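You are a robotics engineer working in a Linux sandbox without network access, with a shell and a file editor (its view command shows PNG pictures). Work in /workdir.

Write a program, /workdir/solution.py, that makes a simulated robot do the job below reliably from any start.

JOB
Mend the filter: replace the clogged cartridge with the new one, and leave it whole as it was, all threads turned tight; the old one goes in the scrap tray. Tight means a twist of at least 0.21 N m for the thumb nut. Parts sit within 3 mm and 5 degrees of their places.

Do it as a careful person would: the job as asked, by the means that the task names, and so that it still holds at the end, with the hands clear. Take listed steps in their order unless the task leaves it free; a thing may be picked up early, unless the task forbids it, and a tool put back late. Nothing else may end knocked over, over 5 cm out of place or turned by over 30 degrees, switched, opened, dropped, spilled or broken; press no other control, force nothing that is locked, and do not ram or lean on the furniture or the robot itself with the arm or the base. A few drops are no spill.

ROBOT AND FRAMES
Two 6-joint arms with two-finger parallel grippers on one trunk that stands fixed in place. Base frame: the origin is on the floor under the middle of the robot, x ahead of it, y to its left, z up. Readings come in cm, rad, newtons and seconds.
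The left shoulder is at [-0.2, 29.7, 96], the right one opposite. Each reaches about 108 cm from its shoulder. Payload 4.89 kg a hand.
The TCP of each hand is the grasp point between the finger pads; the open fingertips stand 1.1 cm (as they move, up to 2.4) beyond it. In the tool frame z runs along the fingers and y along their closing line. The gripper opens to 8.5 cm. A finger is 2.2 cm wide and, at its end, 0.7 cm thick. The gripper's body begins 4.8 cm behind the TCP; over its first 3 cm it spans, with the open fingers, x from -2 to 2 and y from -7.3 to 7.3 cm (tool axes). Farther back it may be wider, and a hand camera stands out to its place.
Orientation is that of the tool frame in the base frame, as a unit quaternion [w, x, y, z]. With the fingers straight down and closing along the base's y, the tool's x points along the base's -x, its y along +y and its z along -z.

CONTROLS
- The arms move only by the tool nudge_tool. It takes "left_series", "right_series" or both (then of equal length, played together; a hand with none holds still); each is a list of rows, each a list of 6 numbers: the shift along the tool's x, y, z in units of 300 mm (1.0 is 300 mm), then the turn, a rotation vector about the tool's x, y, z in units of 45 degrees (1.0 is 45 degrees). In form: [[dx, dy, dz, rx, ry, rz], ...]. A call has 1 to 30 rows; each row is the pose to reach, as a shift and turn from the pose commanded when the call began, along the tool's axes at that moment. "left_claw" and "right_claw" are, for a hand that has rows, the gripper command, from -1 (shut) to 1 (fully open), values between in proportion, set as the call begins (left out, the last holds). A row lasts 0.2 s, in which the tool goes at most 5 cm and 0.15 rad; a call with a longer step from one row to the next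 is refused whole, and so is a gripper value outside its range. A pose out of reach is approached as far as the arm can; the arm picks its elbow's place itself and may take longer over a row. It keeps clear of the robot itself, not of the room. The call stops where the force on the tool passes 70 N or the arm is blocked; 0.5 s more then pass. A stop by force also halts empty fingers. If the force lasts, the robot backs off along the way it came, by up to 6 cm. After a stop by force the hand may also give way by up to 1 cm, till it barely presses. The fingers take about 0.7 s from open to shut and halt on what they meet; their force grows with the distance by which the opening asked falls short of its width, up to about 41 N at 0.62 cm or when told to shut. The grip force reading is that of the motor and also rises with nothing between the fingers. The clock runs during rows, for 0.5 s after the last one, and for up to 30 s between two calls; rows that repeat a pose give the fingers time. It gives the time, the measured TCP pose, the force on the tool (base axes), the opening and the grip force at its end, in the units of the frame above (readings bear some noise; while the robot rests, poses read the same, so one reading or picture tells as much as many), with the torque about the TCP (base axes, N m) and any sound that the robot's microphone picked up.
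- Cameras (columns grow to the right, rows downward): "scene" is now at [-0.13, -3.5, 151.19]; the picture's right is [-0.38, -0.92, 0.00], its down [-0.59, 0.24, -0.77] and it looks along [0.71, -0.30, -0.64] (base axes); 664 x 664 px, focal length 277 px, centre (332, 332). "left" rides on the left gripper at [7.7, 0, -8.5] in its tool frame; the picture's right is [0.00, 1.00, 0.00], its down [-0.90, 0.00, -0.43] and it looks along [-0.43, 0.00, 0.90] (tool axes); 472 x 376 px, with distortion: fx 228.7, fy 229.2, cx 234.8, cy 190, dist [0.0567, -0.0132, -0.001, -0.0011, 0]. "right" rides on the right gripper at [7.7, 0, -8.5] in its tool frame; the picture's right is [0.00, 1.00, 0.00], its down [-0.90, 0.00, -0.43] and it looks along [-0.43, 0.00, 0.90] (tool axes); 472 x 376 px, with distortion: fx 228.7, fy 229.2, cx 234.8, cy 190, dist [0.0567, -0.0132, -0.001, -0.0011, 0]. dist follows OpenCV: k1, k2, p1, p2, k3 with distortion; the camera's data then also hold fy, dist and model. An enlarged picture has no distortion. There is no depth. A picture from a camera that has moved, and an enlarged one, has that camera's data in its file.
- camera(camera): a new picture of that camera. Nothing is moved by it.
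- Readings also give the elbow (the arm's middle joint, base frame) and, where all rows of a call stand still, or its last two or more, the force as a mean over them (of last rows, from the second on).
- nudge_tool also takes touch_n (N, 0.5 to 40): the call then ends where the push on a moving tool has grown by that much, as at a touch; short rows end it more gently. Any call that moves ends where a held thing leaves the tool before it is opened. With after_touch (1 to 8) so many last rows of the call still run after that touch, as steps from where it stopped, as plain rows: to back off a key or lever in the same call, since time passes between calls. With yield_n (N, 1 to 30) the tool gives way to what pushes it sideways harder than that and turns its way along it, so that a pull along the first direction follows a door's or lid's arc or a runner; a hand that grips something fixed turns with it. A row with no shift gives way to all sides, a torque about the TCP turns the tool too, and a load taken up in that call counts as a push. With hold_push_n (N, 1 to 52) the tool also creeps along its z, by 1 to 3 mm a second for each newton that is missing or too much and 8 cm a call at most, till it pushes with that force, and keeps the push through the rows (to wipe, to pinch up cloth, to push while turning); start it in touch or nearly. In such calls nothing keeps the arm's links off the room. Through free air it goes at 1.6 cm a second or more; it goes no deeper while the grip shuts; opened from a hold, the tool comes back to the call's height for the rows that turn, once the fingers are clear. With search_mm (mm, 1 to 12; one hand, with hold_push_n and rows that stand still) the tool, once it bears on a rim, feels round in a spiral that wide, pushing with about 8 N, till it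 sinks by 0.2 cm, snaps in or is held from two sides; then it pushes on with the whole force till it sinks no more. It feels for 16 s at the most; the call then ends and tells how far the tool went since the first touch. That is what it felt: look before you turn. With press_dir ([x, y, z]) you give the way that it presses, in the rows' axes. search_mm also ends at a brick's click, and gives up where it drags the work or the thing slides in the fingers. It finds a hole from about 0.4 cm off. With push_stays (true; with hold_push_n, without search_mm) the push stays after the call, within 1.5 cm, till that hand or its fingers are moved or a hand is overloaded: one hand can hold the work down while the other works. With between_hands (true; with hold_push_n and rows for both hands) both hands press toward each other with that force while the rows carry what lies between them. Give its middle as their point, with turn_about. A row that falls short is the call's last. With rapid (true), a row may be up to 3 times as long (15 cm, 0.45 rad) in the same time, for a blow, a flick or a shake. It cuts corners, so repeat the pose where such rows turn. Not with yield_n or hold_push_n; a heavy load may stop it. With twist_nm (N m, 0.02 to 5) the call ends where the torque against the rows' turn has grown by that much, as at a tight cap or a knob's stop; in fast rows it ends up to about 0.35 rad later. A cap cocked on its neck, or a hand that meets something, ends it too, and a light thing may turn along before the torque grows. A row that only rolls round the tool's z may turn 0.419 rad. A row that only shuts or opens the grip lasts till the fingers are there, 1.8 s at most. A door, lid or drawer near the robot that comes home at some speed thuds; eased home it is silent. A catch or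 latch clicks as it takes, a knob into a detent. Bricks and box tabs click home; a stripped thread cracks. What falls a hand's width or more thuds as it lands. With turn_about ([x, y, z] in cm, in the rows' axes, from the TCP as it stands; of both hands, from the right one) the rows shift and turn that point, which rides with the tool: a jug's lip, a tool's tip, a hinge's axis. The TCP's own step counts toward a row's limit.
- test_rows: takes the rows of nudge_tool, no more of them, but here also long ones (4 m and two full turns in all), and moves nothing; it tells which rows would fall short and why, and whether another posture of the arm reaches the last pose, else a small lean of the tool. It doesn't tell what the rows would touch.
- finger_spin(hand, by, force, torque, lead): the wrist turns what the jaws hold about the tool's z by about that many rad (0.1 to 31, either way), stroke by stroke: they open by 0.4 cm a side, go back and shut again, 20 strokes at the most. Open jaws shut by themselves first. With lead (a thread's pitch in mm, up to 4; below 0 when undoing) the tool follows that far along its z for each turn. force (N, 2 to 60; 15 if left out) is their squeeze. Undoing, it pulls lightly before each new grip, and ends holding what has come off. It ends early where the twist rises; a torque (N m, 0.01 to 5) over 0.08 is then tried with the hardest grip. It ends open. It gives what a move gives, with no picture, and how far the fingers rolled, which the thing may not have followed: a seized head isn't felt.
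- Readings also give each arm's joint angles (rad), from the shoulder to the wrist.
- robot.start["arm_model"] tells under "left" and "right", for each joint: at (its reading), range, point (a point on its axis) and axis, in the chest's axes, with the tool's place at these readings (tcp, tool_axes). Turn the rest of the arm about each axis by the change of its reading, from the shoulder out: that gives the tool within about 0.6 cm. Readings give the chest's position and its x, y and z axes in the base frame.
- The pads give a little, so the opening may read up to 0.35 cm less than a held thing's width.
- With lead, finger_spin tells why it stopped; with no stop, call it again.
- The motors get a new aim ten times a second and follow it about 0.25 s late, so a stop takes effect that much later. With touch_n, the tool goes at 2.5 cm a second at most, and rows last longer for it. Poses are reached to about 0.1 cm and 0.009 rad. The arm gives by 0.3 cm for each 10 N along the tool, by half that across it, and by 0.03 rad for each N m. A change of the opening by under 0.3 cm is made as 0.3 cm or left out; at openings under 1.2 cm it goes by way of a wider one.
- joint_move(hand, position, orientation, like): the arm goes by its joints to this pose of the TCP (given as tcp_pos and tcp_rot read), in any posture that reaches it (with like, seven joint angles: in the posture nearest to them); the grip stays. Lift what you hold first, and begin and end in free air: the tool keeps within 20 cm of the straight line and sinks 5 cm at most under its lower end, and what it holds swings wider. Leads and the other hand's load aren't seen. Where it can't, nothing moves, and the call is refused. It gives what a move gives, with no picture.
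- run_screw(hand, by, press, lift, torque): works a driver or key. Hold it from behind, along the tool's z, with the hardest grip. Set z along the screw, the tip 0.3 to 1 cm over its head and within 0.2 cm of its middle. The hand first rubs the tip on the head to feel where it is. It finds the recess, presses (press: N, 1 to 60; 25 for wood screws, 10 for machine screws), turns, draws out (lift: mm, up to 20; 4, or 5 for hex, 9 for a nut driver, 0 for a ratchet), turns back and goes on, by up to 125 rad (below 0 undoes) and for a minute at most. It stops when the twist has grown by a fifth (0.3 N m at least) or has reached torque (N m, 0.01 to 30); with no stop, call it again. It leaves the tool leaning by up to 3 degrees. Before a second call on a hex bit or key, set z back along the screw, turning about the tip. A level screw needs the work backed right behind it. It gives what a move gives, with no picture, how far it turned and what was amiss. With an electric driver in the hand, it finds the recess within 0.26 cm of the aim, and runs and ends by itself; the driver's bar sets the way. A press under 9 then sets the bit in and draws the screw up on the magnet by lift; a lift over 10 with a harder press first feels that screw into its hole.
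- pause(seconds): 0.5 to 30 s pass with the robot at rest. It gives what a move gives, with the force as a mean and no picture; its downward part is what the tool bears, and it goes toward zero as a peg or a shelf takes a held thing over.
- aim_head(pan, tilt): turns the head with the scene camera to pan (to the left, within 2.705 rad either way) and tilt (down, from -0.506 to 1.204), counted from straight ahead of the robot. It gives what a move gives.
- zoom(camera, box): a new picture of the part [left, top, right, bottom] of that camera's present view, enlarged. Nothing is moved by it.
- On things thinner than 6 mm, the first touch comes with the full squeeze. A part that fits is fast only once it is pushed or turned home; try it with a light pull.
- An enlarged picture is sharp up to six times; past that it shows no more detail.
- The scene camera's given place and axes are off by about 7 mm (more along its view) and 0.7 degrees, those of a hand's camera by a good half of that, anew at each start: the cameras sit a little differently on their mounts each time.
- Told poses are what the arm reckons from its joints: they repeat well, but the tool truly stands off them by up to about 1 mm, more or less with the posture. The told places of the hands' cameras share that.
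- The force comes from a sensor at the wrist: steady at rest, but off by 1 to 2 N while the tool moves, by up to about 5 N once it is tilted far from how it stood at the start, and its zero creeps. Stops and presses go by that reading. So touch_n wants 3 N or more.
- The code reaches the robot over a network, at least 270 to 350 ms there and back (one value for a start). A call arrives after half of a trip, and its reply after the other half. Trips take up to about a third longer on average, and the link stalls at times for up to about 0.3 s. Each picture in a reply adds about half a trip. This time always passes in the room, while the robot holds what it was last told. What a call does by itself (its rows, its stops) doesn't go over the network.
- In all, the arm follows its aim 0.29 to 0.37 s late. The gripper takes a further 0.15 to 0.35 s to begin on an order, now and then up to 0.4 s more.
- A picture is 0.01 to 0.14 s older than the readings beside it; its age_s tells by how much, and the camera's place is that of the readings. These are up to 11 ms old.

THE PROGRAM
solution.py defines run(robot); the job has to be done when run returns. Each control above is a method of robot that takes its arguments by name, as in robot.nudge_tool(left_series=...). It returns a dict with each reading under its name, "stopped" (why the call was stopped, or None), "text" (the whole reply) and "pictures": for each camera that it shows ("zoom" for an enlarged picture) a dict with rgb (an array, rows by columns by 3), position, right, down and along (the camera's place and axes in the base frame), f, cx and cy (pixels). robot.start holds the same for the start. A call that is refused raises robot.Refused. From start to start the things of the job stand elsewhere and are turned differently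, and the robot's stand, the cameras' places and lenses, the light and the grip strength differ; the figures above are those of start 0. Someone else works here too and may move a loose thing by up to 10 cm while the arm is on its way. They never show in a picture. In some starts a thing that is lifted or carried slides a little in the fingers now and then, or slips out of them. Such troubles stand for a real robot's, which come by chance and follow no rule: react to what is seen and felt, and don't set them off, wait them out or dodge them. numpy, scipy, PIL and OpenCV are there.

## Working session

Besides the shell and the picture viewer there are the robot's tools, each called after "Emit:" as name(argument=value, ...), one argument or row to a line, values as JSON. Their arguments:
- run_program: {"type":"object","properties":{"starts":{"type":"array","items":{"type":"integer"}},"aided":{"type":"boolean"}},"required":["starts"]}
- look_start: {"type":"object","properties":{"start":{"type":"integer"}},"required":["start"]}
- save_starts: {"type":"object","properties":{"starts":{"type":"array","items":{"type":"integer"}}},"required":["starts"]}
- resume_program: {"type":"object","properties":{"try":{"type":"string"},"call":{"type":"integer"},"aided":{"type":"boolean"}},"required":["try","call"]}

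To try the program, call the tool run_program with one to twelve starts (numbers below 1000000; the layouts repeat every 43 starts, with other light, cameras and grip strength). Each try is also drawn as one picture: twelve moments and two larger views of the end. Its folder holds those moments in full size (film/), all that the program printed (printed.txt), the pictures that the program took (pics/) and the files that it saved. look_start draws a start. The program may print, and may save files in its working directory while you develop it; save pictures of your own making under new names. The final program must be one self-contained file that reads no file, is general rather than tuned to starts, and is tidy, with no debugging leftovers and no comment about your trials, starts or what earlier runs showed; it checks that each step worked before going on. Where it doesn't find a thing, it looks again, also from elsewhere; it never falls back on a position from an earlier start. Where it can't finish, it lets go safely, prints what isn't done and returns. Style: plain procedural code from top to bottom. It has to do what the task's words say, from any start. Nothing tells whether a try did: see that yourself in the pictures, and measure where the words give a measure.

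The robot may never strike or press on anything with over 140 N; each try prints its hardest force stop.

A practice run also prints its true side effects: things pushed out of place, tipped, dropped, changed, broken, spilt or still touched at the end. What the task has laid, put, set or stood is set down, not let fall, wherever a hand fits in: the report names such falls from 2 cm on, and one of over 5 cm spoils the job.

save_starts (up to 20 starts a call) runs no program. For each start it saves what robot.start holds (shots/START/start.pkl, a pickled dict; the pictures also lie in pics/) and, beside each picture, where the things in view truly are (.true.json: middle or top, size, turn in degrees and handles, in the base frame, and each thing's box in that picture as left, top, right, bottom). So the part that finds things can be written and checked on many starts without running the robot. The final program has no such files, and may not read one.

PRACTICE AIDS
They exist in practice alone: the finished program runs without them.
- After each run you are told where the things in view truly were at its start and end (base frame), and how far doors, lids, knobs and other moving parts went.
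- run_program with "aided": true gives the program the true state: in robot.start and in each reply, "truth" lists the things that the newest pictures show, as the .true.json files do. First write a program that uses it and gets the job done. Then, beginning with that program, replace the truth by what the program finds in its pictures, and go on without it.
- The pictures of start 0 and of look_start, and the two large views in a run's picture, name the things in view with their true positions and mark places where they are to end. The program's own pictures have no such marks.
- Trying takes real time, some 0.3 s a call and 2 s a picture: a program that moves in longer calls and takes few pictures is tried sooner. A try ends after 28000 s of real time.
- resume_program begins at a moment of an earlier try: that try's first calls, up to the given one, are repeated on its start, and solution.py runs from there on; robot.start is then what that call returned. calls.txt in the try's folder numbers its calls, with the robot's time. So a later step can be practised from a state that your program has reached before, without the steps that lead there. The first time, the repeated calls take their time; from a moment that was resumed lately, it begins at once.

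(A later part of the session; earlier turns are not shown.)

Emit:
run_program(
  starts=[236,237,238,239,240,241,242,243,244,245,246,247],
  aided=true,
)

```text
start 236: the program ran to its end; ended at 673 s after 293 calls; force stops 0; side effects: none; picture: runs/035_start236/film.png
truly, at the start (base frame, cm): filter base middle [76.8, -20.8, 81.7], turned -62.0 degrees; new cartridge middle [81.6, -52.2, 78.5], turned 41.0 degrees; filter bowl middle [76.8, -20.8, 83.0], turned -62.0 degrees; thumb nut middle [76.8, -20.8, 89.0], turned -62.0 degrees; clogged cartridge middle [76.8, -20.8, 81.3], turned -62.0 degrees; scrap tray top [74.9, 0.4, 74.4], turned -82.0 degrees
truly, at the end (base frame, cm): filter base middle [76.8, -20.9, 81.7], turned -62.0 degrees; new cartridge middle [76.8, -20.8, 81.3], turned 73.0 degrees; filter bowl middle [76.8, -20.9, 83.0], turned -62.0 degrees; thumb nut middle [76.8, -20.9, 89.0], turned -159.0 degrees; clogged cartridge middle [75.1, 0.4, 77.7], turned -46.0 degrees; scrap tray top [74.9, 0.4, 74.4], turned -82.0 degrees; spares carton middle [102.8, -22.8, 118.5], turned -94.0 degrees; cartridge board middle [79.2, -56.3, 75.0], turned -107.0 degrees
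The thumb nut is tight at 0.35 N m.
The filter is mended.

start 237: the program ran to its end; ended at 689 s after 308 calls; force stops 0; side effects: none; picture: runs/035_start237/film.png
truly, at the start (base frame, cm): filter base middle [77.6, -22.8, 81.7], turned -147.0 degrees; new cartridge middle [73.8, -40.7, 77.8], turned 49.0 degrees; seal ring middle [77.6, -22.8, 85.3], turned -147.0 degrees; filter bowl middle [77.6, -22.8, 83.0], turned -147.0 degrees; thumb nut middle [77.6, -22.8, 89.0], turned -147.0 degrees; clogged cartridge middle [77.6, -22.8, 81.3], turned -147.0 degrees; scrap tray top [76.9, 11.2, 74.4], turned -60.0 degrees; scrap tray middle [76.9, 11.2, 75.7], turned -60.0 degrees
truly, at the end (base frame, cm): filter base middle [77.7, -22.8, 81.7], turned -147.0 degrees; new cartridge middle [77.6, -22.7, 81.3], turned 49.0 degrees; seal ring middle [77.6, -22.7, 85.3], turned -146.0 degrees; filter bowl middle [77.7, -22.7, 83.0], turned -146.0 degrees; thumb nut middle [77.7, -22.8, 89.0], turned 142.0 degrees; clogged cartridge middle [77.0, 11.2, 77.7], turned -117.0 degrees; scrap tray top [76.9, 11.2, 74.4], turned -60.0 degrees; cartridge board middle [78.8, -49.2, 75.0], turned -105.0 degrees
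The thumb nut is tight at 0.27 N m.
The filter is mended.

start 238: the program ran to its end; ended at 715 s after 314 calls; force stops 0; side effects: none; picture: runs/035_start238/film.png
truly, at the start (base frame, cm): filter base middle [82.4, -11.9, 81.7], turned -118.0 degrees; new cartridge middle [77.6, -36.4, 76.3], turned 175.0 degrees; filter bowl middle [82.4, -11.9, 83.0], turned -118.0 degrees; thumb nut middle [82.4, -11.9, 89.0], turned -118.0 degrees; clogged cartridge middle [82.4, -11.9, 81.3], turned -118.0 degrees; scrap tray top [79.0, 16.4, 74.4], turned -84.0 degrees; scrap tray middle [79.0, 16.4, 75.7], turned -84.0 degrees
truly, at the end (base frame, cm): filter base middle [82.4, -11.9, 81.7], turned -118.0 degrees; new cartridge middle [82.5, -12.0, 81.3], turned -151.0 degrees; filter bowl middle [82.4, -12.0, 83.0], turned -133.0 degrees; thumb nut middle [82.4, -11.9, 89.0], turned 166.0 degrees; clogged cartridge middle [79.3, 16.5, 77.7], turned -103.0 degrees; scrap tray top [79.0, 16.4, 74.4], turned -84.0 degrees; spares carton middle [107.8, -17.8, 118.5], turned -94.0 degrees; cartridge board middle [79.4, -47.9, 75.0], turned -90.0 degrees; coolant filter leaflet middle [101.9, -24.1, 87.3], turned -90.0 degrees
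The thumb nut is tight at 0.30 N m.
The filter is mended.

start 239: the program ran to its end; ended at 715 s after 311 calls; force stops 0; side effects: none; picture: runs/035_start239/film.png
truly, at the start (base frame, cm): filter base middle [82.7, -26.9, 81.7], turned -40.0 degrees; new cartridge middle [93.6, -55.9, 76.4], turned 82.0 degrees; filter bowl middle [82.7, -26.9, 83.0], turned -40.0 degrees; thumb nut middle [82.7, -26.9, 89.0], turned -40.0 degrees; clogged cartridge middle [82.7, -26.9, 81.3], turned -40.0 degrees; scrap tray top [83.8, 2.3, 74.4], turned -56.0 degrees
truly, at the end (base frame, cm): filter base middle [82.7, -26.9, 81.7], turned -40.0 degrees; new cartridge middle [82.6, -26.9, 81.3], turned -16.0 degrees; filter bowl middle [82.6, -26.9, 83.0], turned -40.0 degrees; thumb nut middle [82.7, -26.9, 89.0], turned -111.0 degrees; clogged cartridge middle [83.9, 2.3, 77.7], turned -25.0 degrees; scrap tray top [83.8, 2.3, 74.4], turned -56.0 degrees; cartridge board middle [82.3, -59.6, 75.0], turned -104.0 degrees; spares carton middle [107.8, -27.8, 118.5], turned -94.0 degrees
The thumb nut is tight at 0.31 N m.
The filter is mended.

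start 240: the program ran to its end; ended at 672 s after 310 calls; force stops 0; side effects: none; picture: runs/035_start240/film.png
truly, at the start (base frame, cm): filter base middle [88.2, -34.3, 81.7], turned -39.0 degrees; new cartridge middle [83.8, -57.5, 77.8], turned 141.0 degrees; seal ring middle [88.2, -34.3, 85.3], turned -39.0 degrees; filter bowl middle [88.2, -34.3, 83.0], turned -39.0 degrees; thumb nut middle [88.2, -34.3, 89.0], turned -39.0 degrees; clogged cartridge middle [88.2, -34.3, 81.3], turned -39.0 degrees; scrap tray top [89.1, 10.9, 74.4], turned -63.0 degrees
truly, at the end (base frame, cm): filter base middle [88.2, -34.3, 81.7], turned -39.0 degrees; new cartridge middle [88.1, -34.3, 81.3], turned 170.0 degrees; seal ring middle [88.1, -34.3, 85.3], turned -40.0 degrees; filter bowl middle [88.1, -34.3, 83.0], turned -40.0 degrees; thumb nut middle [88.2, -34.3, 89.0], turned -122.0 degrees; clogged cartridge middle [89.3, 11.0, 77.7], turned -9.0 degrees; scrap tray top [89.1, 10.9, 74.4], turned -63.0 degrees; cartridge board middle [90.7, -50.8, 75.0], turned -101.0 degrees
The thumb nut is tight at 0.33 N m.
The filter is mended.

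start 241: the program ran to its end; ended at 710 s after 315 calls; force stops 0; side effects: none; picture: runs/035_start241/film.png
truly, at the start (base frame, cm): filter base middle [82.7, -23.7, 81.7], turned -76.0 degrees; new cartridge middle [78.3, -54.8, 76.3], turned -35.0 degrees; seal ring middle [82.7, -23.7, 85.3], turned -76.0 degrees; filter bowl middle [82.7, -23.7, 83.0], turned -76.0 degrees; thumb nut middle [82.7, -23.7, 89.0], turned -76.0 degrees; clogged cartridge middle [82.7, -23.7, 81.3], turned -76.0 degrees; scrap tray top [79.6, 15.4, 74.4], turned -78.0 degrees
truly, at the end (base frame, cm): filter base middle [82.7, -23.7, 81.7], turned -76.0 degrees; new cartridge middle [82.8, -23.6, 81.3], turned -75.0 degrees; filter bowl middle [82.7, -23.7, 83.0], turned -75.0 degrees; thumb nut middle [82.7, -23.7, 89.0], turned -144.0 degrees; clogged cartridge middle [79.9, 15.4, 77.7], turned -46.0 degrees; scrap tray top [79.6, 15.4, 74.4], turned -78.0 degrees; cartridge board middle [83.0, -45.2, 75.0], turned -73.0 degrees
The thumb nut is tight at 0.29 N m.
The filter is mended.

start 242: the program ran to its end; ended at 700 s after 325 calls; force stops 0; side effects: none; picture: runs/035_start242/film.png
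truly, at the start (base frame, cm): filter base middle [78.7, -15.1, 81.7], turned -97.0 degrees; new cartridge middle [81.5, -46.9, 78.5], turned -126.0 degrees; filter bowl middle [78.7, -15.1, 83.0], turned -97.0 degrees; thumb nut middle [78.7, -15.1, 89.0], turned -97.0 degrees; clogged cartridge middle [78.7, -15.1, 81.3], turned -97.0 degrees; scrap tray top [82.8, 8.2, 74.4], turned -101.0 degrees; cartridge board middle [79.5, -42.7, 75.0], turned -80.0 degrees; scrap tray middle [82.8, 8.2, 75.7], turned -101.0 degrees
truly, at the end (base frame, cm): filter base middle [78.7, -15.1, 81.7], turned -97.0 degrees; new cartridge middle [78.7, -15.1, 81.3], turned -111.0 degrees; filter bowl middle [78.6, -15.1, 83.0], turned -128.0 degrees; thumb nut middle [78.7, -15.1, 89.0], turned -150.0 degrees; clogged cartridge middle [82.0, 7.5, 77.7], turned -82.0 degrees; scrap tray top [82.8, 8.2, 74.4], turned -101.0 degrees; cartridge board middle [79.5, -42.7, 75.0], turned -80.0 degrees; spares carton middle [107.8, -17.8, 118.5], turned -94.0 degrees
Trouble: the thumb nut slipped out of the fingers; trying again.
Trouble: the bowl is no longer where it was; trying again.
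The thumb nut is tight at 0.31 N m.
The filter is mended.

start 243: the program ran to its end; ended at 744 s after 332 calls; force stops 0; side effects: none; picture: runs/035_start243/film.png
truly, at the start (base frame, cm): filter base middle [82.8, -18.9, 81.7], turned -52.0 degrees; new cartridge middle [74.3, -51.3, 76.3], turned 128.0 degrees; filter bowl middle [82.8, -18.9, 83.0], turned -52.0 degrees; thumb nut middle [82.8, -18.9, 89.0], turned -52.0 degrees; clogged cartridge middle [82.8, -18.9, 81.3], turned -52.0 degrees; scrap tray top [90.0, 13.1, 74.4], turned -100.0 degrees
truly, at the end (base frame, cm): filter base middle [82.8, -18.9, 81.7], turned -52.0 degrees; new cartridge middle [82.7, -18.9, 81.3], turned 15.0 degrees; filter bowl middle [82.8, -18.9, 83.0], turned 15.0 degrees; thumb nut middle [82.8, -18.9, 89.0], turned -128.0 degrees; clogged cartridge middle [90.4, 13.3, 77.7], turned -22.0 degrees; scrap tray top [90.0, 13.1, 74.4], turned -100.0 degrees; cartridge board middle [85.8, -48.4, 75.0], turned -62.0 degrees; spares carton middle [107.8, -17.8, 118.5], turned -94.0 degrees
Trouble: the bowl slipped out of the fingers; trying again.
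The thumb nut is tight at 0.30 N m.
The filter is mended.

start 244: the program ran to its end; ended at 708 s after 310 calls; force stops 0; side effects: none; picture: runs/035_start244/film.png
truly, at the start (base frame, cm): filter base middle [78.1, -39.8, 81.7], turned -50.0 degrees; new cartridge middle [74.4, -64.3, 78.5], turned 83.0 degrees; seal ring middle [78.1, -39.8, 85.3], turned -50.0 degrees; filter bowl middle [78.1, -39.8, 83.0], turned -50.0 degrees; thumb nut middle [78.1, -39.8, 89.0], turned -50.0 degrees; clogged cartridge middle [78.1, -39.8, 81.3], turned -50.0 degrees; scrap tray top [80.1, -3.9, 74.4], turned -105.0 degrees; scrap tray middle [80.1, -3.9, 75.7], turned -105.0 degrees
truly, at the end (base frame, cm): filter base middle [78.1, -39.8, 81.7], turned -50.0 degrees; new cartridge middle [78.0, -39.8, 81.3], turned 112.0 degrees; seal ring middle [78.1, -39.7, 85.3], turned -21.0 degrees; filter bowl middle [78.1, -39.7, 83.0], turned -35.0 degrees; thumb nut middle [78.1, -39.8, 89.0], turned -103.0 degrees; clogged cartridge middle [80.2, -3.9, 77.7], turned -20.0 degrees; scrap tray top [80.1, -3.9, 74.4], turned -105.0 degrees; cartridge board middle [79.8, -62.6, 75.0], turned -102.0 degrees
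The thumb nut is tight at 0.27 N m.
The filter is mended.

start 245: the program ran to its end; ended at 668 s after 295 calls; force stops 0; side effects: none; picture: runs/035_start245/film.png
truly, at the start (base frame, cm): filter base middle [86.3, -25.5, 81.7], turned -99.0 degrees; new cartridge middle [91.6, -54.1, 78.5], turned -37.0 degrees; seal ring middle [86.3, -25.5, 85.3], turned -99.0 degrees; filter bowl middle [86.3, -25.5, 83.0], turned -99.0 degrees; thumb nut middle [86.3, -25.5, 89.0], turned -99.0 degrees; clogged cartridge middle [86.3, -25.5, 81.3], turned -99.0 degrees; scrap tray top [92.6, 10.2, 74.4], turned -113.0 degrees
truly, at the end (base frame, cm): filter base middle [86.3, -25.5, 81.7], turned -99.0 degrees; new cartridge middle [86.3, -25.5, 81.3], turned -22.0 degrees; seal ring middle [86.3, -25.5, 85.3], turned -100.0 degrees; filter bowl middle [86.2, -25.5, 83.0], turned -102.0 degrees; thumb nut middle [86.3, -25.5, 89.0], turned -167.0 degrees; clogged cartridge middle [93.0, 10.4, 77.7], turned -72.0 degrees; scrap tray top [92.6, 10.2, 74.4], turned -113.0 degrees; cartridge board middle [88.1, -56.1, 75.0], turned -73.0 degrees
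The thumb nut is tight at 0.27 N m.
The filter is mended.

start 246: the program ran to its end; ended at 830 s after 376 calls; force stops 0; side effects: none; picture: runs/035_start246/film.png
truly, at the start (base frame, cm): filter base middle [90.2, -31.4, 81.7], turned -68.0 degrees; new cartridge middle [88.1, -46.4, 78.5], turned -152.0 degrees; seal ring middle [90.2, -31.4, 85.3], turned -68.0 degrees; filter bowl middle [90.2, -31.4, 83.0], turned -68.0 degrees; thumb nut middle [90.2, -31.4, 89.0], turned -68.0 degrees; clogged cartridge middle [90.2, -31.4, 81.3], turned -68.0 degrees; scrap tray top [90.4, 15.5, 74.4], turned -107.0 degrees
truly, at the end (base frame, cm): filter base middle [90.2, -31.4, 81.7], turned -68.0 degrees; new cartridge middle [90.2, -31.4, 81.3], turned 167.0 degrees; filter bowl middle [90.2, -31.4, 83.0], turned -70.0 degrees; thumb nut middle [90.2, -31.4, 89.0], turned -133.0 degrees; clogged cartridge middle [90.9, 15.8, 77.7], turned -38.0 degrees; scrap tray top [90.4, 15.5, 74.4], turned -107.0 degrees; cartridge board middle [90.8, -48.6, 75.0], turned -81.0 degrees
Trouble: the new cartridge slipped out of the fingers; trying again.
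Trouble: the seal ring is no longer where it was; trying again.
The thumb nut is tight at 0.38 N m.
The filter is mended.

start 247: the program ran to its end; ended at 682 s after 315 calls; force stops 0; side effects: none; picture: runs/035_start247/film.png
truly, at the start (base frame, cm): filter base middle [82.2, -27.6, 81.7], turned -53.0 degrees; new cartridge middle [90.4, -53.3, 76.3], turned -75.0 degrees; seal ring middle [82.2, -27.6, 85.3], turned -53.0 degrees; filter bowl middle [82.2, -27.6, 83.0], turned -53.0 degrees; thumb nut middle [82.2, -27.6, 89.0], turned -53.0 degrees; clogged cartridge middle [82.2, -27.6, 81.3], turned -53.0 degrees; scrap tray top [83.2, -2.1, 74.4], turned -64.0 degrees; cartridge board middle [82.4, -59.3, 75.0], turned -66.0 degrees; scrap tray middle [83.2, -2.1, 75.7], turned -64.0 degrees
truly, at the end (base frame, cm): filter base middle [82.2, -27.6, 81.7], turned -53.0 degrees; new cartridge middle [82.2, -27.6, 81.3], turned 120.0 degrees; seal ring middle [82.2, -27.7, 85.3], turned 9.0 degrees; filter bowl middle [82.2, -27.7, 83.0], turned -52.0 degrees; thumb nut middle [82.2, -27.6, 89.0], turned -119.0 degrees; clogged cartridge middle [83.3, -2.1, 77.7], turned -37.0 degrees; scrap tray top [83.2, -2.1, 74.4], turned -64.0 degrees; cartridge board middle [82.4, -59.3, 75.0], turned -66.0 degrees; spares carton middle [107.8, -27.8, 118.5], turned -94.0 degrees
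The thumb nut is tight at 0.31 N m.
The filter is mended.
```

```bash
cd /workdir && cat build.sh && sh build.sh && grep -c DEV solution.py; python lint.py; wc -l solution.py; grep -n "truth\|open(\|imwrite\|pickle" solution.py | head
```

```text
cd /workdir; cat src/*.py > solution.py; if [ "$1" = dev ]; then cat dev.py >> solution.py; fi; python -m py_compile solution.py && wc -l solution.py
1742 solution.py
0
undefined set()
['base_yaw', 'bench', 'blocked_spots', 'board', 'camera', 'end', 'foot', 'front', 'held', 'leaflet', 'mount', 'nut_rise', 'places', 'poses', 'random', 'reply', 'robot', 'shoulder', 'stack', 'tray', 'tries']
1742 solution.py
```

```bash
cd /workdir && sed -n 1,420p solution.py
```

```text
"""Replaces the clogged cartridge of the coolant filter. Lengths are in cm, angles in rad."""
from types import SimpleNamespace as Record

import cv2
import numpy as np
from scipy.optimize import least_squares
from scipy.spatial.transform import Rotation

UP = np.array([0.0, 0.0, 1.0])
DOWN = np.diag([-1.0, 1.0, -1.0])

# Every part is round. Its pose is the middle of its top face and its axis. Solids are (radius, lower z,
# upper z) and rims are (radius, z), with z counted from the top face. seat is the height of that face over
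# the bench when the part is in the filter. A hold is (depth under the top face, width there); the first
# is the one for a hand that comes straight down on the part. A hollow (radius, upper z) is open below.
CARTRIDGE = dict(height=6.6, seat=10.6, two_sided=True, holds=[(depth, 4.8) for depth in (0.8, 1.5, 3.3, 5.1, 5.8)],
                 solids=[(2.25, -6.6, 0), (2.4, -0.48, -0.06), (2.4, -6.54, -6.12)],
                 rims=[(2.35, 0), (2.4, -0.06), (2.4, -0.48), (1.11, 0),
                       (2.35, -6.6), (2.4, -6.54), (2.4, -6.12), (1.11, -6.6)])
PARTS = {
    'thumb nut': Record(colour='brass', height=1.8, seat=15.9, two_sided=False,
                        holds=[(depth, 3.2) for depth in (0.6, 0.1, 1.1, 1.6)],
                        solids=[(1.53, -1.2, 0), (1.6, -1.2, -0.07), (0.85, -1.8, -1.2)],
                        rims=[(1.54, 0), (1.6, -0.07), (0.52, 0), (1.6, -1.2), (0.85, -1.8), (0.5, -1.8)]),
    'bowl': Record(colour='blue', height=10.1, seat=14.1, two_sided=False,
                   holds=[(0.4, 3.2), (-0.1, 3.2), (3.0, 6.4), (5.8, 6.4), (8.5, 6.4)],
                   solids=[(1.53, -1.5, 0), (1.6, -1.5, -0.07), (3.13, -2.0, -1.45), (3.2, -10.1, -1.52)],
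                   rims=[(1.53, 0), (1.6, -0.07), (0.53, 0), (3.14, -1.45), (3.2, -1.52), (3.2, -1.9), (3.2, -8.5),
                         (3.2, -10.1), (2.97, -10.1), (2.97, -8.5), (2.97, -1.9), (0.53, -1.9)], hollow=(2.98, -1.89)),
    'seal ring': Record(colour='red', height=1.4, seat=12.0, two_sided=True,
                        holds=[(depth, 3.8) for depth in (0.25, -0.2, 0.7, 1.15, 1.6)],
                        solids=[(1.83, -1.4, 0), (1.9, -1.33, -0.07)],
                        rims=[(1.83, 0), (1.9, -0.07), (0.53, 0), (1.9, -1.33), (1.83, -1.4), (0.53, -1.4)]),
    'old cartridge': Record(colour='dark', **CARTRIDGE),
    'new cartridge': Record(colour='white', **CARTRIDGE),
}
# The bowl is clear but for its two blue ends.
BOWL_ENDS = [Record(solids=[(1.6, -1.5, 0), (3.2, -1.9, -1.5)]), Record(solids=[(3.2, -10.1, -8.5)])]
ASSEMBLY = ['new cartridge', 'seal ring', 'bowl', 'thumb nut']
# The bare base, with z counted from the bench.
BASE = Record(solids=[(4.08, 0, 4.0), (0.4, 4.0, 15.15)], rims=[(4.08, 4.8), (3.39, 4.8), (0.27, 15.3)])
FITTINGS = Record(solids=[(1.15, -6.8, 6.8)], height=2.4)
ROD_TOP = 15.3
LEAD = 0.125
THREAD_LENGTH = 0.7
PLATE_SIZE = np.array([13.0, 10.0, 1.1])
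BENCH_DEPTH, BENCH_LENGTH = 40, 126
TRAY_SIZE = np.array([13.0, 11.0, 3.5])
BOARD_SIZE = np.array([10.0, 10.0, 1.2])
LEAFLET_SIZE = np.array([19.3, 42.0, 26.5])
HOVER = 0.2
TRIES = 10

# All that is known at the moment:
#   robot, reply     the robot and its last readings
#   camera, mount    the right hand's camera as told, and the measured error of its mount
#   shoulder         the right shoulder's place
#   bench            the bench's height; front is the x of its front edge and end the y of its right end
#   foot, base_yaw   where the filter stands and how it is turned
#   leaflet, tray, board    x, y and yaw of each
#   stack, nut_rise  the parts on the rod from the bottom up, and how far the nut stands over its seat
#   poses, places    the measured poses of loose parts, and where to begin looking for a part
#   held             how the held part lies in the tool frame
#   blocked_spots    spots on the bench where setting down has failed
#   tries, random    how often the present step has been tried, and a source of variety for its next try
S = Record()


class Trouble(Exception):
    """A step could not be done."""


# ---------------------------------------------------------------- geometry

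def unit(v):
    return v / np.linalg.norm(v)


def turn(vector):
    return Rotation.from_rotvec(vector).as_matrix()


def angle_between(a, b):
    return np.arctan2(np.linalg.norm(np.cross(a, b)), a @ b)


def swing(a, b):
    """The shortest rotation that takes the direction a to the direction b."""
    normal = np.cross(a, b)
    if np.linalg.norm(normal) < 1e-9:
        return np.eye(3) if a @ b > 0 else turn(np.pi * unit(np.cross(a, [0.6, 0.8, 0.1])))
    return turn(unit(normal) * angle_between(a, b))


def heading(angle):
    return np.array([np.cos(angle), np.sin(angle), 0.0])


def flat_distance(a, b):
    return np.linalg.norm((a - b)[..., :2], axis=-1)


def circle(radius, z, count):
    angles = np.arange(count) * 2 * np.pi / count
    return np.stack([radius * np.cos(angles), radius * np.sin(angles), np.full(count, z)], 1)


def outline(shape):
    """Points whose convex hull is the shape."""
    return np.vstack([circle(r, z, 24) for r, low, high in shape.solids for z in (low, high)])


def placed(points, top, axis):
    return points @ swing(UP, axis).T + top


def box_corners(size, x, y, yaw):
    corners = np.array([[i, j, k] for i in (-0.5, 0.5) for j in (-0.5, 0.5) for k in (0, 1)]) * size
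    return corners @ turn(yaw * UP).T + [x, y, S.bench]


def seat_height(name):
    return PARTS[name].seat + (S.nut_rise if name == 'thumb nut' else 0)


def filter_shape(stack):
    """The base with these parts on it, as one shape with z counted from the bench."""
    solids, rims = list(BASE.solids), list(BASE.rims)
    for name in stack:
        part, seat = PARTS[name], seat_height(name)
        solids += [(r, low + seat, high + seat) for r, low, high in part.solids]
        rims += [(r, z + seat) for r, z in part.rims]
    return Record(solids=solids, rims=rims)


def pose_of(name):
    return (S.foot + seat_height(name) * UP, UP) if name in S.stack else S.poses[name]


def middle_of(name, top, axis):
    return top - axis * PARTS[name].height / 2


def round_things(skip):
    """The round things on the bench but for one part, each as its solids and its pose."""
    stack = [name for name in S.stack if name != skip]
    return [([(4.1, 0, 4.8)] + filter_shape(stack).solids[1:], S.foot, UP),
            (FITTINGS.solids, S.foot + FITTINGS.height * UP, heading(S.base_yaw)),
            *((PARTS[name].solids, *pose) for name, pose in S.poses.items() if name != skip)]


def lowest_point(name, top, axis):
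    return placed(outline(PARTS[name]), top, axis)[:, 2].min()


def right_way_up(name, top, axis):
    """The same pose, told from the upper end if the part's two ends are alike."""
    part = PARTS[name]
    return (top - part.height * axis, -axis) if part.two_sided and axis[2] < 0 else (top, axis)


DIRECTIONS = circle(1, 0, 24)[:, :2]


# ---------------------------------------------------------------- pictures

def make_view(picture):
    """A picture with its camera, and its colours as the logarithms of red/green, blue/green and green."""
    light = np.log(cv2.GaussianBlur(picture['rgb'].astype(np.float32), (0, 0), 0.8) + 8)
    tones = np.dstack([light[..., 0] - light[..., 1], light[..., 2] - light[..., 1], light[..., 1]])
    view = Record(tones=tones, f=picture['f'], middle=np.array([picture['cx'], picture['cy']]) - 0.5,
                  told_eye=np.array(picture['position'], float),
                  told_axes=np.array([picture['right'], picture['down'], picture['along']], float),
                  blind=np.zeros(tones.shape[:2], np.uint8), things=[])
    correct_view(view, S.mount)
    return view


def correct_view(view, mount):
    view.eye = view.told_eye + mount[:3] @ view.told_axes
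    view.axes = turn(mount[3:]) @ view.told_axes


def project(view, points):
    seen = (points - view.eye) @ view.axes.T
    return view.f * seen[..., :2] / np.maximum(seen[..., 2:], 0.5) + view.middle


def back_project(view, pixels, z):
    rays = np.concatenate([(pixels - view.middle) / view.f, np.ones(pixels.shape[:-1] + (1,))], -1) @ view.axes
    return view.eye + rays * ((z - view.eye[2]) / np.minimum(rays[..., 2:], -0.05))


def sample(image, pixels, outside=0.0):
    flat = pixels.reshape(-1, pixels.shape[-2], 2).astype(np.float32)
    values = cv2.remap(image, flat, None, cv2.INTER_LINEAR, borderValue=[outside] * 4)
    return values.reshape(pixels.shape[:-1] + image.shape[2:])


def paint(mask, view, points):
    """Fills the picture of the convex hull of the points."""
    pixels = np.clip(project(view, points), -5000, 5000).round().astype(np.int32)
    cv2.fillConvexPoly(mask, cv2.convexHull(pixels), 1)


def is_clear(view, pixels):
    return sample(view.blind, pixels, 1) == 0


# ---------------------------------------------------------------- fitting round things to edges

def is_hidden(points, eye, things):
    """Which of the points have one of these round things between them and the eye."""
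    hidden = np.zeros(len(points), bool)
    for solids, top, axis in things:
        frame = swing(UP, axis)
        local, rays = (points - top) @ frame, (eye - points) @ frame + 1e-9
        nearest = -np.sum(local[:, :2] * rays[:, :2], 1) / np.sum(rays[:, :2] ** 2, 1)
        for radius, low, high in solids:
            ends = (np.array([[low + 0.01], [high - 0.01]]) - local[:, 2]) / rays[:, 2]
            enter, leave = np.maximum(ends.min(0), 0), ends.max(0)
            closest = local[:, :2] + np.clip(nearest, enter, leave)[:, None] * rays[:, :2]
            hidden |= (enter < leave) & (np.linalg.norm(closest, axis=1) < radius - 0.01)
    return hidden


def visible_rims(view, shape, top, axis):
    """Points on the rims that this view shows, with their tangents, in the base frame."""
    local, frame = np.vstack([circle(r, z, int(20 + 16 * r)) for r, z in shape.rims]), swing(UP, axis)
    points, tangents = local @ frame.T + top, np.cross(UP, local) @ frame.T
    shown = ~is_hidden(points, view.eye, [(shape.solids, top, axis)])
    eye = (view.eye - top) @ frame
    if hasattr(shape, 'hollow') and eye[2] < -shape.height:
        at_mouth = local + (eye - local) * (-shape.height - local[:, 2:]) / (eye[2] - local[:, 2:])
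        radii = np.maximum(flat_distance(local, 0), flat_distance(at_mouth, 0))
        shown |= (radii < shape.hollow[0]) & (local[:, 2] < shape.hollow[1])
    shown &= is_clear(view, project(view, points)) & ~is_hidden(points, view.eye, view.things)
    return points[shown], tangents[shown] / np.linalg.norm(tangents[shown], axis=1, keepdims=True)


def image_normals(view, points, tangents):
    pixels = project(view, points)
    along = project(view, points + 0.01 * tangents) - pixels
    along /= np.linalg.norm(along, axis=-1, keepdims=True) + 1e-9
    return pixels, along[..., ::-1] * [-1, 1]


def edge_strength(change):
    """How surely a change of tones from one pixel to the next is an edge, from 0 to 1."""
    power = np.sum(change ** 2, -1)
    return power / (power + 0.03 ** 2)


def nearest_edges(view, pixels, normals, reach):
    """The offset along each normal to the best edge within about that many pixels, and its strength."""
    span = int(2.5 * reach) + 3
    offsets = np.arange(-span, span + 1.0)
    lines = pixels[:, None] + offsets[:, None] * normals[:, None]
    sideways = (normals[:, ::-1] * [1, -1])[:, None]
    profile = np.mean([sample(view.tones, lines + k * sideways) for k in (-3, -1.5, 0, 1.5, 3)], 0)
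    change = (profile[:, 2:] - profile[:, :-2]) / 2
    size = np.linalg.norm(change, axis=2)
    before, here, after = size[:, :-2], size[:, 1:-1], size[:, 2:]
    peaks = (here >= before) & (here > after) & is_clear(view, lines[:, 2:-2])
    places = offsets[2:-2] + 0.5 * (after - before) / np.maximum(2 * here - before - after, 1e-9)
    strength = edge_strength(change[:, 1:-1]) * peaks
    best = np.argmax(strength * np.exp(-0.5 * np.minimum((places / reach) ** 2, 50)), 1)
    rows = np.arange(len(pixels))
    return np.where(peaks[rows, best], places[rows, best], 0), strength[rows, best]


def fit_rims(views, shape, top, axis, slack, reach=0.15, frame=np.eye(3)):
    """Moves the shape until its rims lie on edges of the pictures.

    slack tells how far the first guess may be off: three shifts and three turns, in the frame's axes.
    Returns the pose and the share of the visible rims that then lies on an edge.
    """
    moved, share = np.zeros(6), 0.0
    both = np.kron(np.eye(2), frame)
    stiffness = both @ np.diag(1 / np.asarray(slack, float) ** 2) @ both.T
    for width in np.geomspace(reach, 0.025, 9):
        normal, pull, matches = stiffness.copy(), -stiffness @ moved, []
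        for view in views:
            points, tangents = visible_rims(view, shape, top, axis)
            if len(points) < 12:
                continue
            pixels, normals = image_normals(view, points, tangents)
            scale = view.f / np.median((points - view.eye) @ view.axes[2])
            pixel_reach = max(width * scale, 0.8)
            offsets, strength = nearest_edges(view, pixels, normals, pixel_reach)
            slopes = np.stack([np.sum((project(view, points + 0.01 * e) - pixels) * normals, 1) / 0.01
                               for e in np.eye(3)], 1)
            slopes = np.hstack([slopes, np.cross(points - top, slopes)])
            trust = strength * np.exp(-0.5 * (offsets / (1.5 * pixel_reach)) ** 2)
            weights = trust / (0.1 * scale) ** 2
            normal += slopes.T @ (slopes * weights[:, None])
            pull += slopes.T @ (weights * offsets)
            matches.append(trust)
        if not matches:
            return top, axis, 0.0
        step = np.linalg.solve(normal, pull)
        moved += step
        top, axis = top + step[:3], turn(step[3:]) @ axis
        share = np.concatenate(matches).mean()
    return top, axis, share


def share_needed():
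    """The share of a loose part's rims that has to lie on edges. It falls as a step is tried again."""
    return 0.48 - 0.015 * S.tries


def best_shift(views, shape, top, axis, shifts):
    """Of these shifts of the shape, the one that lays its rims on the most edges."""
    totals = np.zeros(len(shifts))
    for view in views:
        points, tangents = visible_rims(view, shape, top, axis)
        if len(points) < 12:
            continue
        points, tangents = points[::2], tangents[::2]
        normals = image_normals(view, points, tangents)[1]
        blur = max(1.0, 0.06 * view.f / np.linalg.norm(points.mean(0) - view.eye))
        smooth = cv2.GaussianBlur(view.tones, (0, 0), blur)
        pixels = project(view, points + shifts[:, None])
        change = (sample(smooth, pixels + normals) - sample(smooth, pixels - normals)) * blur / 4
        totals += np.sum(edge_strength(change) * is_clear(view, pixels + 2 * normals)
                         * is_clear(view, pixels - 2 * normals), 1)
    return shifts[np.argmax(totals)]


def grid(first, second, reach, step):
    """Shifts along two directions."""
    values = np.arange(-reach, reach + step / 2, step)
    return (values[:, None, None] * first + values[:, None] * second).reshape(-1, 3)


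def fit_mount(views, shape, foot):
    """Finds how the camera sits on its mount, and where the filter stands, from views all round it."""
    marks = [foot + best_shift([view], shape, foot, UP, grid(*np.eye(3)[:2], 1.6, 0.08)) for view in views]
    mount, slack = S.mount, [1, 1, 1, 0.004, 0.004, 0.004]
    for reach in (0.25, 0.15, 0.08):
        fits = [fit_rims([view], shape, mark, UP, slack, reach) for view, mark in zip(views, marks)]
        sights = [view.axes @ (top + 15 * axis - view.eye) for view, (top, axis, _) in zip(views, fits)]

        def misfit(x):
            errors = [x[:3] / 0.5, x[3:6] / 0.008]
            for view, sight in zip(views, sights):
                correct_view(view, x[:6])
                gap = view.axes @ (np.append(x[6:], foot[2] + 15) - view.eye) - sight
                errors.append((gap - 0.6 * unit(sight) * (gap @ unit(sight))) / 0.03)
            return np.concatenate(errors)

        result = least_squares(misfit, np.append(mount, foot[:2]), loss='soft_l1', f_scale=2.5)
        worst = np.abs(misfit(result.x)[6:]).max()
        mount, foot = result.x[:6], np.append(result.x[6:], foot[2])
        marks = [foot] * len(views)
    return (mount, foot) if worst < 5 and min(share for _, _, share in fits) > 0.45 else None


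# ---------------------------------------------------------------- finding things by their colour

def leaflet_corners():
    x, y, yaw = S.leaflet
    depth, width, height = LEAFLET_SIZE
    profile = (0, 0), (depth / 2, height), (depth, 0)
    corners = np.array([[u, v, z] for u, z in profile for v in (-width / 2, width / 2)])
    return corners @ turn(yaw * UP).T + [x, y, S.bench]


def fixtures(*names):
    """Convex point sets that cover these things, as far as they have been found."""
    sets = []
    if 'leaflet' in names and S.leaflet is not None:
        corners = leaflet_corners()
        sets.append(np.vstack([corners + margin for margin in 0.3 * np.vstack([np.eye(3), -np.eye(3)])]))
    if 'tray' in names and S.tray is not None:
        sets.append(box_corners(TRAY_SIZE + [1, 1, 0.3], *S.tray))
    if 'board' in names and S.board is not None:
        sets.append(box_corners(BOARD_SIZE + [0.5, 0.5, 0], *S.board))
    if 'base' in names and S.foot is not None:
        sets.append(np.vstack([circle(7.5, 0, 16), circle(7, 3.5, 16), circle(4.2, 5, 16)]) + S.foot)
    if 'fittings' in names and S.foot is not None:
        sets.append(placed(outline(FITTINGS), S.foot + FITTINGS.height * UP, heading(S.base_yaw)))
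    if 'stack' in names and S.foot is not None:
        sets.append(outline(Record(solids=filter_shape(S.stack).solids[1:])) * [1.1, 1.1, 1] + S.foot)
    return sets


def covered(view, sets):
    mask = view.blind.copy()
    for points in sets:
        paint(mask, view, points)
    return mask


def off_bench(view):
    """The pixels that look past the bench top."""
    rows, columns = np.indices(view.blind.shape)
    x, y, _ = np.moveaxis(back_project(view, np.dstack([columns, rows]), S.bench), 2, 0)
    on_top = (x > S.front + 0.4) & (x < S.front + BENCH_DEPTH - 1) & (y > S.end + 1) & (y < S.end + BENCH_LENGTH - 3)
    return (~on_top).astype(np.uint8)


def relative_tones(view):
    """The picture's tones, judged against the bench in the same picture."""
    plain = view.blind == 0
    if S.leaflet is not None:
        bare = (covered(view, fixtures('leaflet', 'tray', 'board', 'base', 'stack')) | off_bench(view)) == 0
        plain = bare if bare.mean() > 0.03 else plain
    return view.tones - np.median(view.tones[plain][::7], 0)


def is_pale(views, points):
    """Whether the thing with this outline is as pale as the new cartridge, and not as dark as the old one."""
    light = np.concatenate([relative_tones(view)[covered(view, [points]) > view.blind, 2] for view in views])
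    return np.mean(light > -0.17) > 0.25


def colour_mask(view, colour):
    red, blue, light = np.moveaxis(relative_tones(view), 2, 0)
```

```bash
cd /workdir && cp solution.py solution_036.py && md5sum solution.py
```

```text
e6cd852e3b547d698bde8c1b4943f4da  solution.py
```

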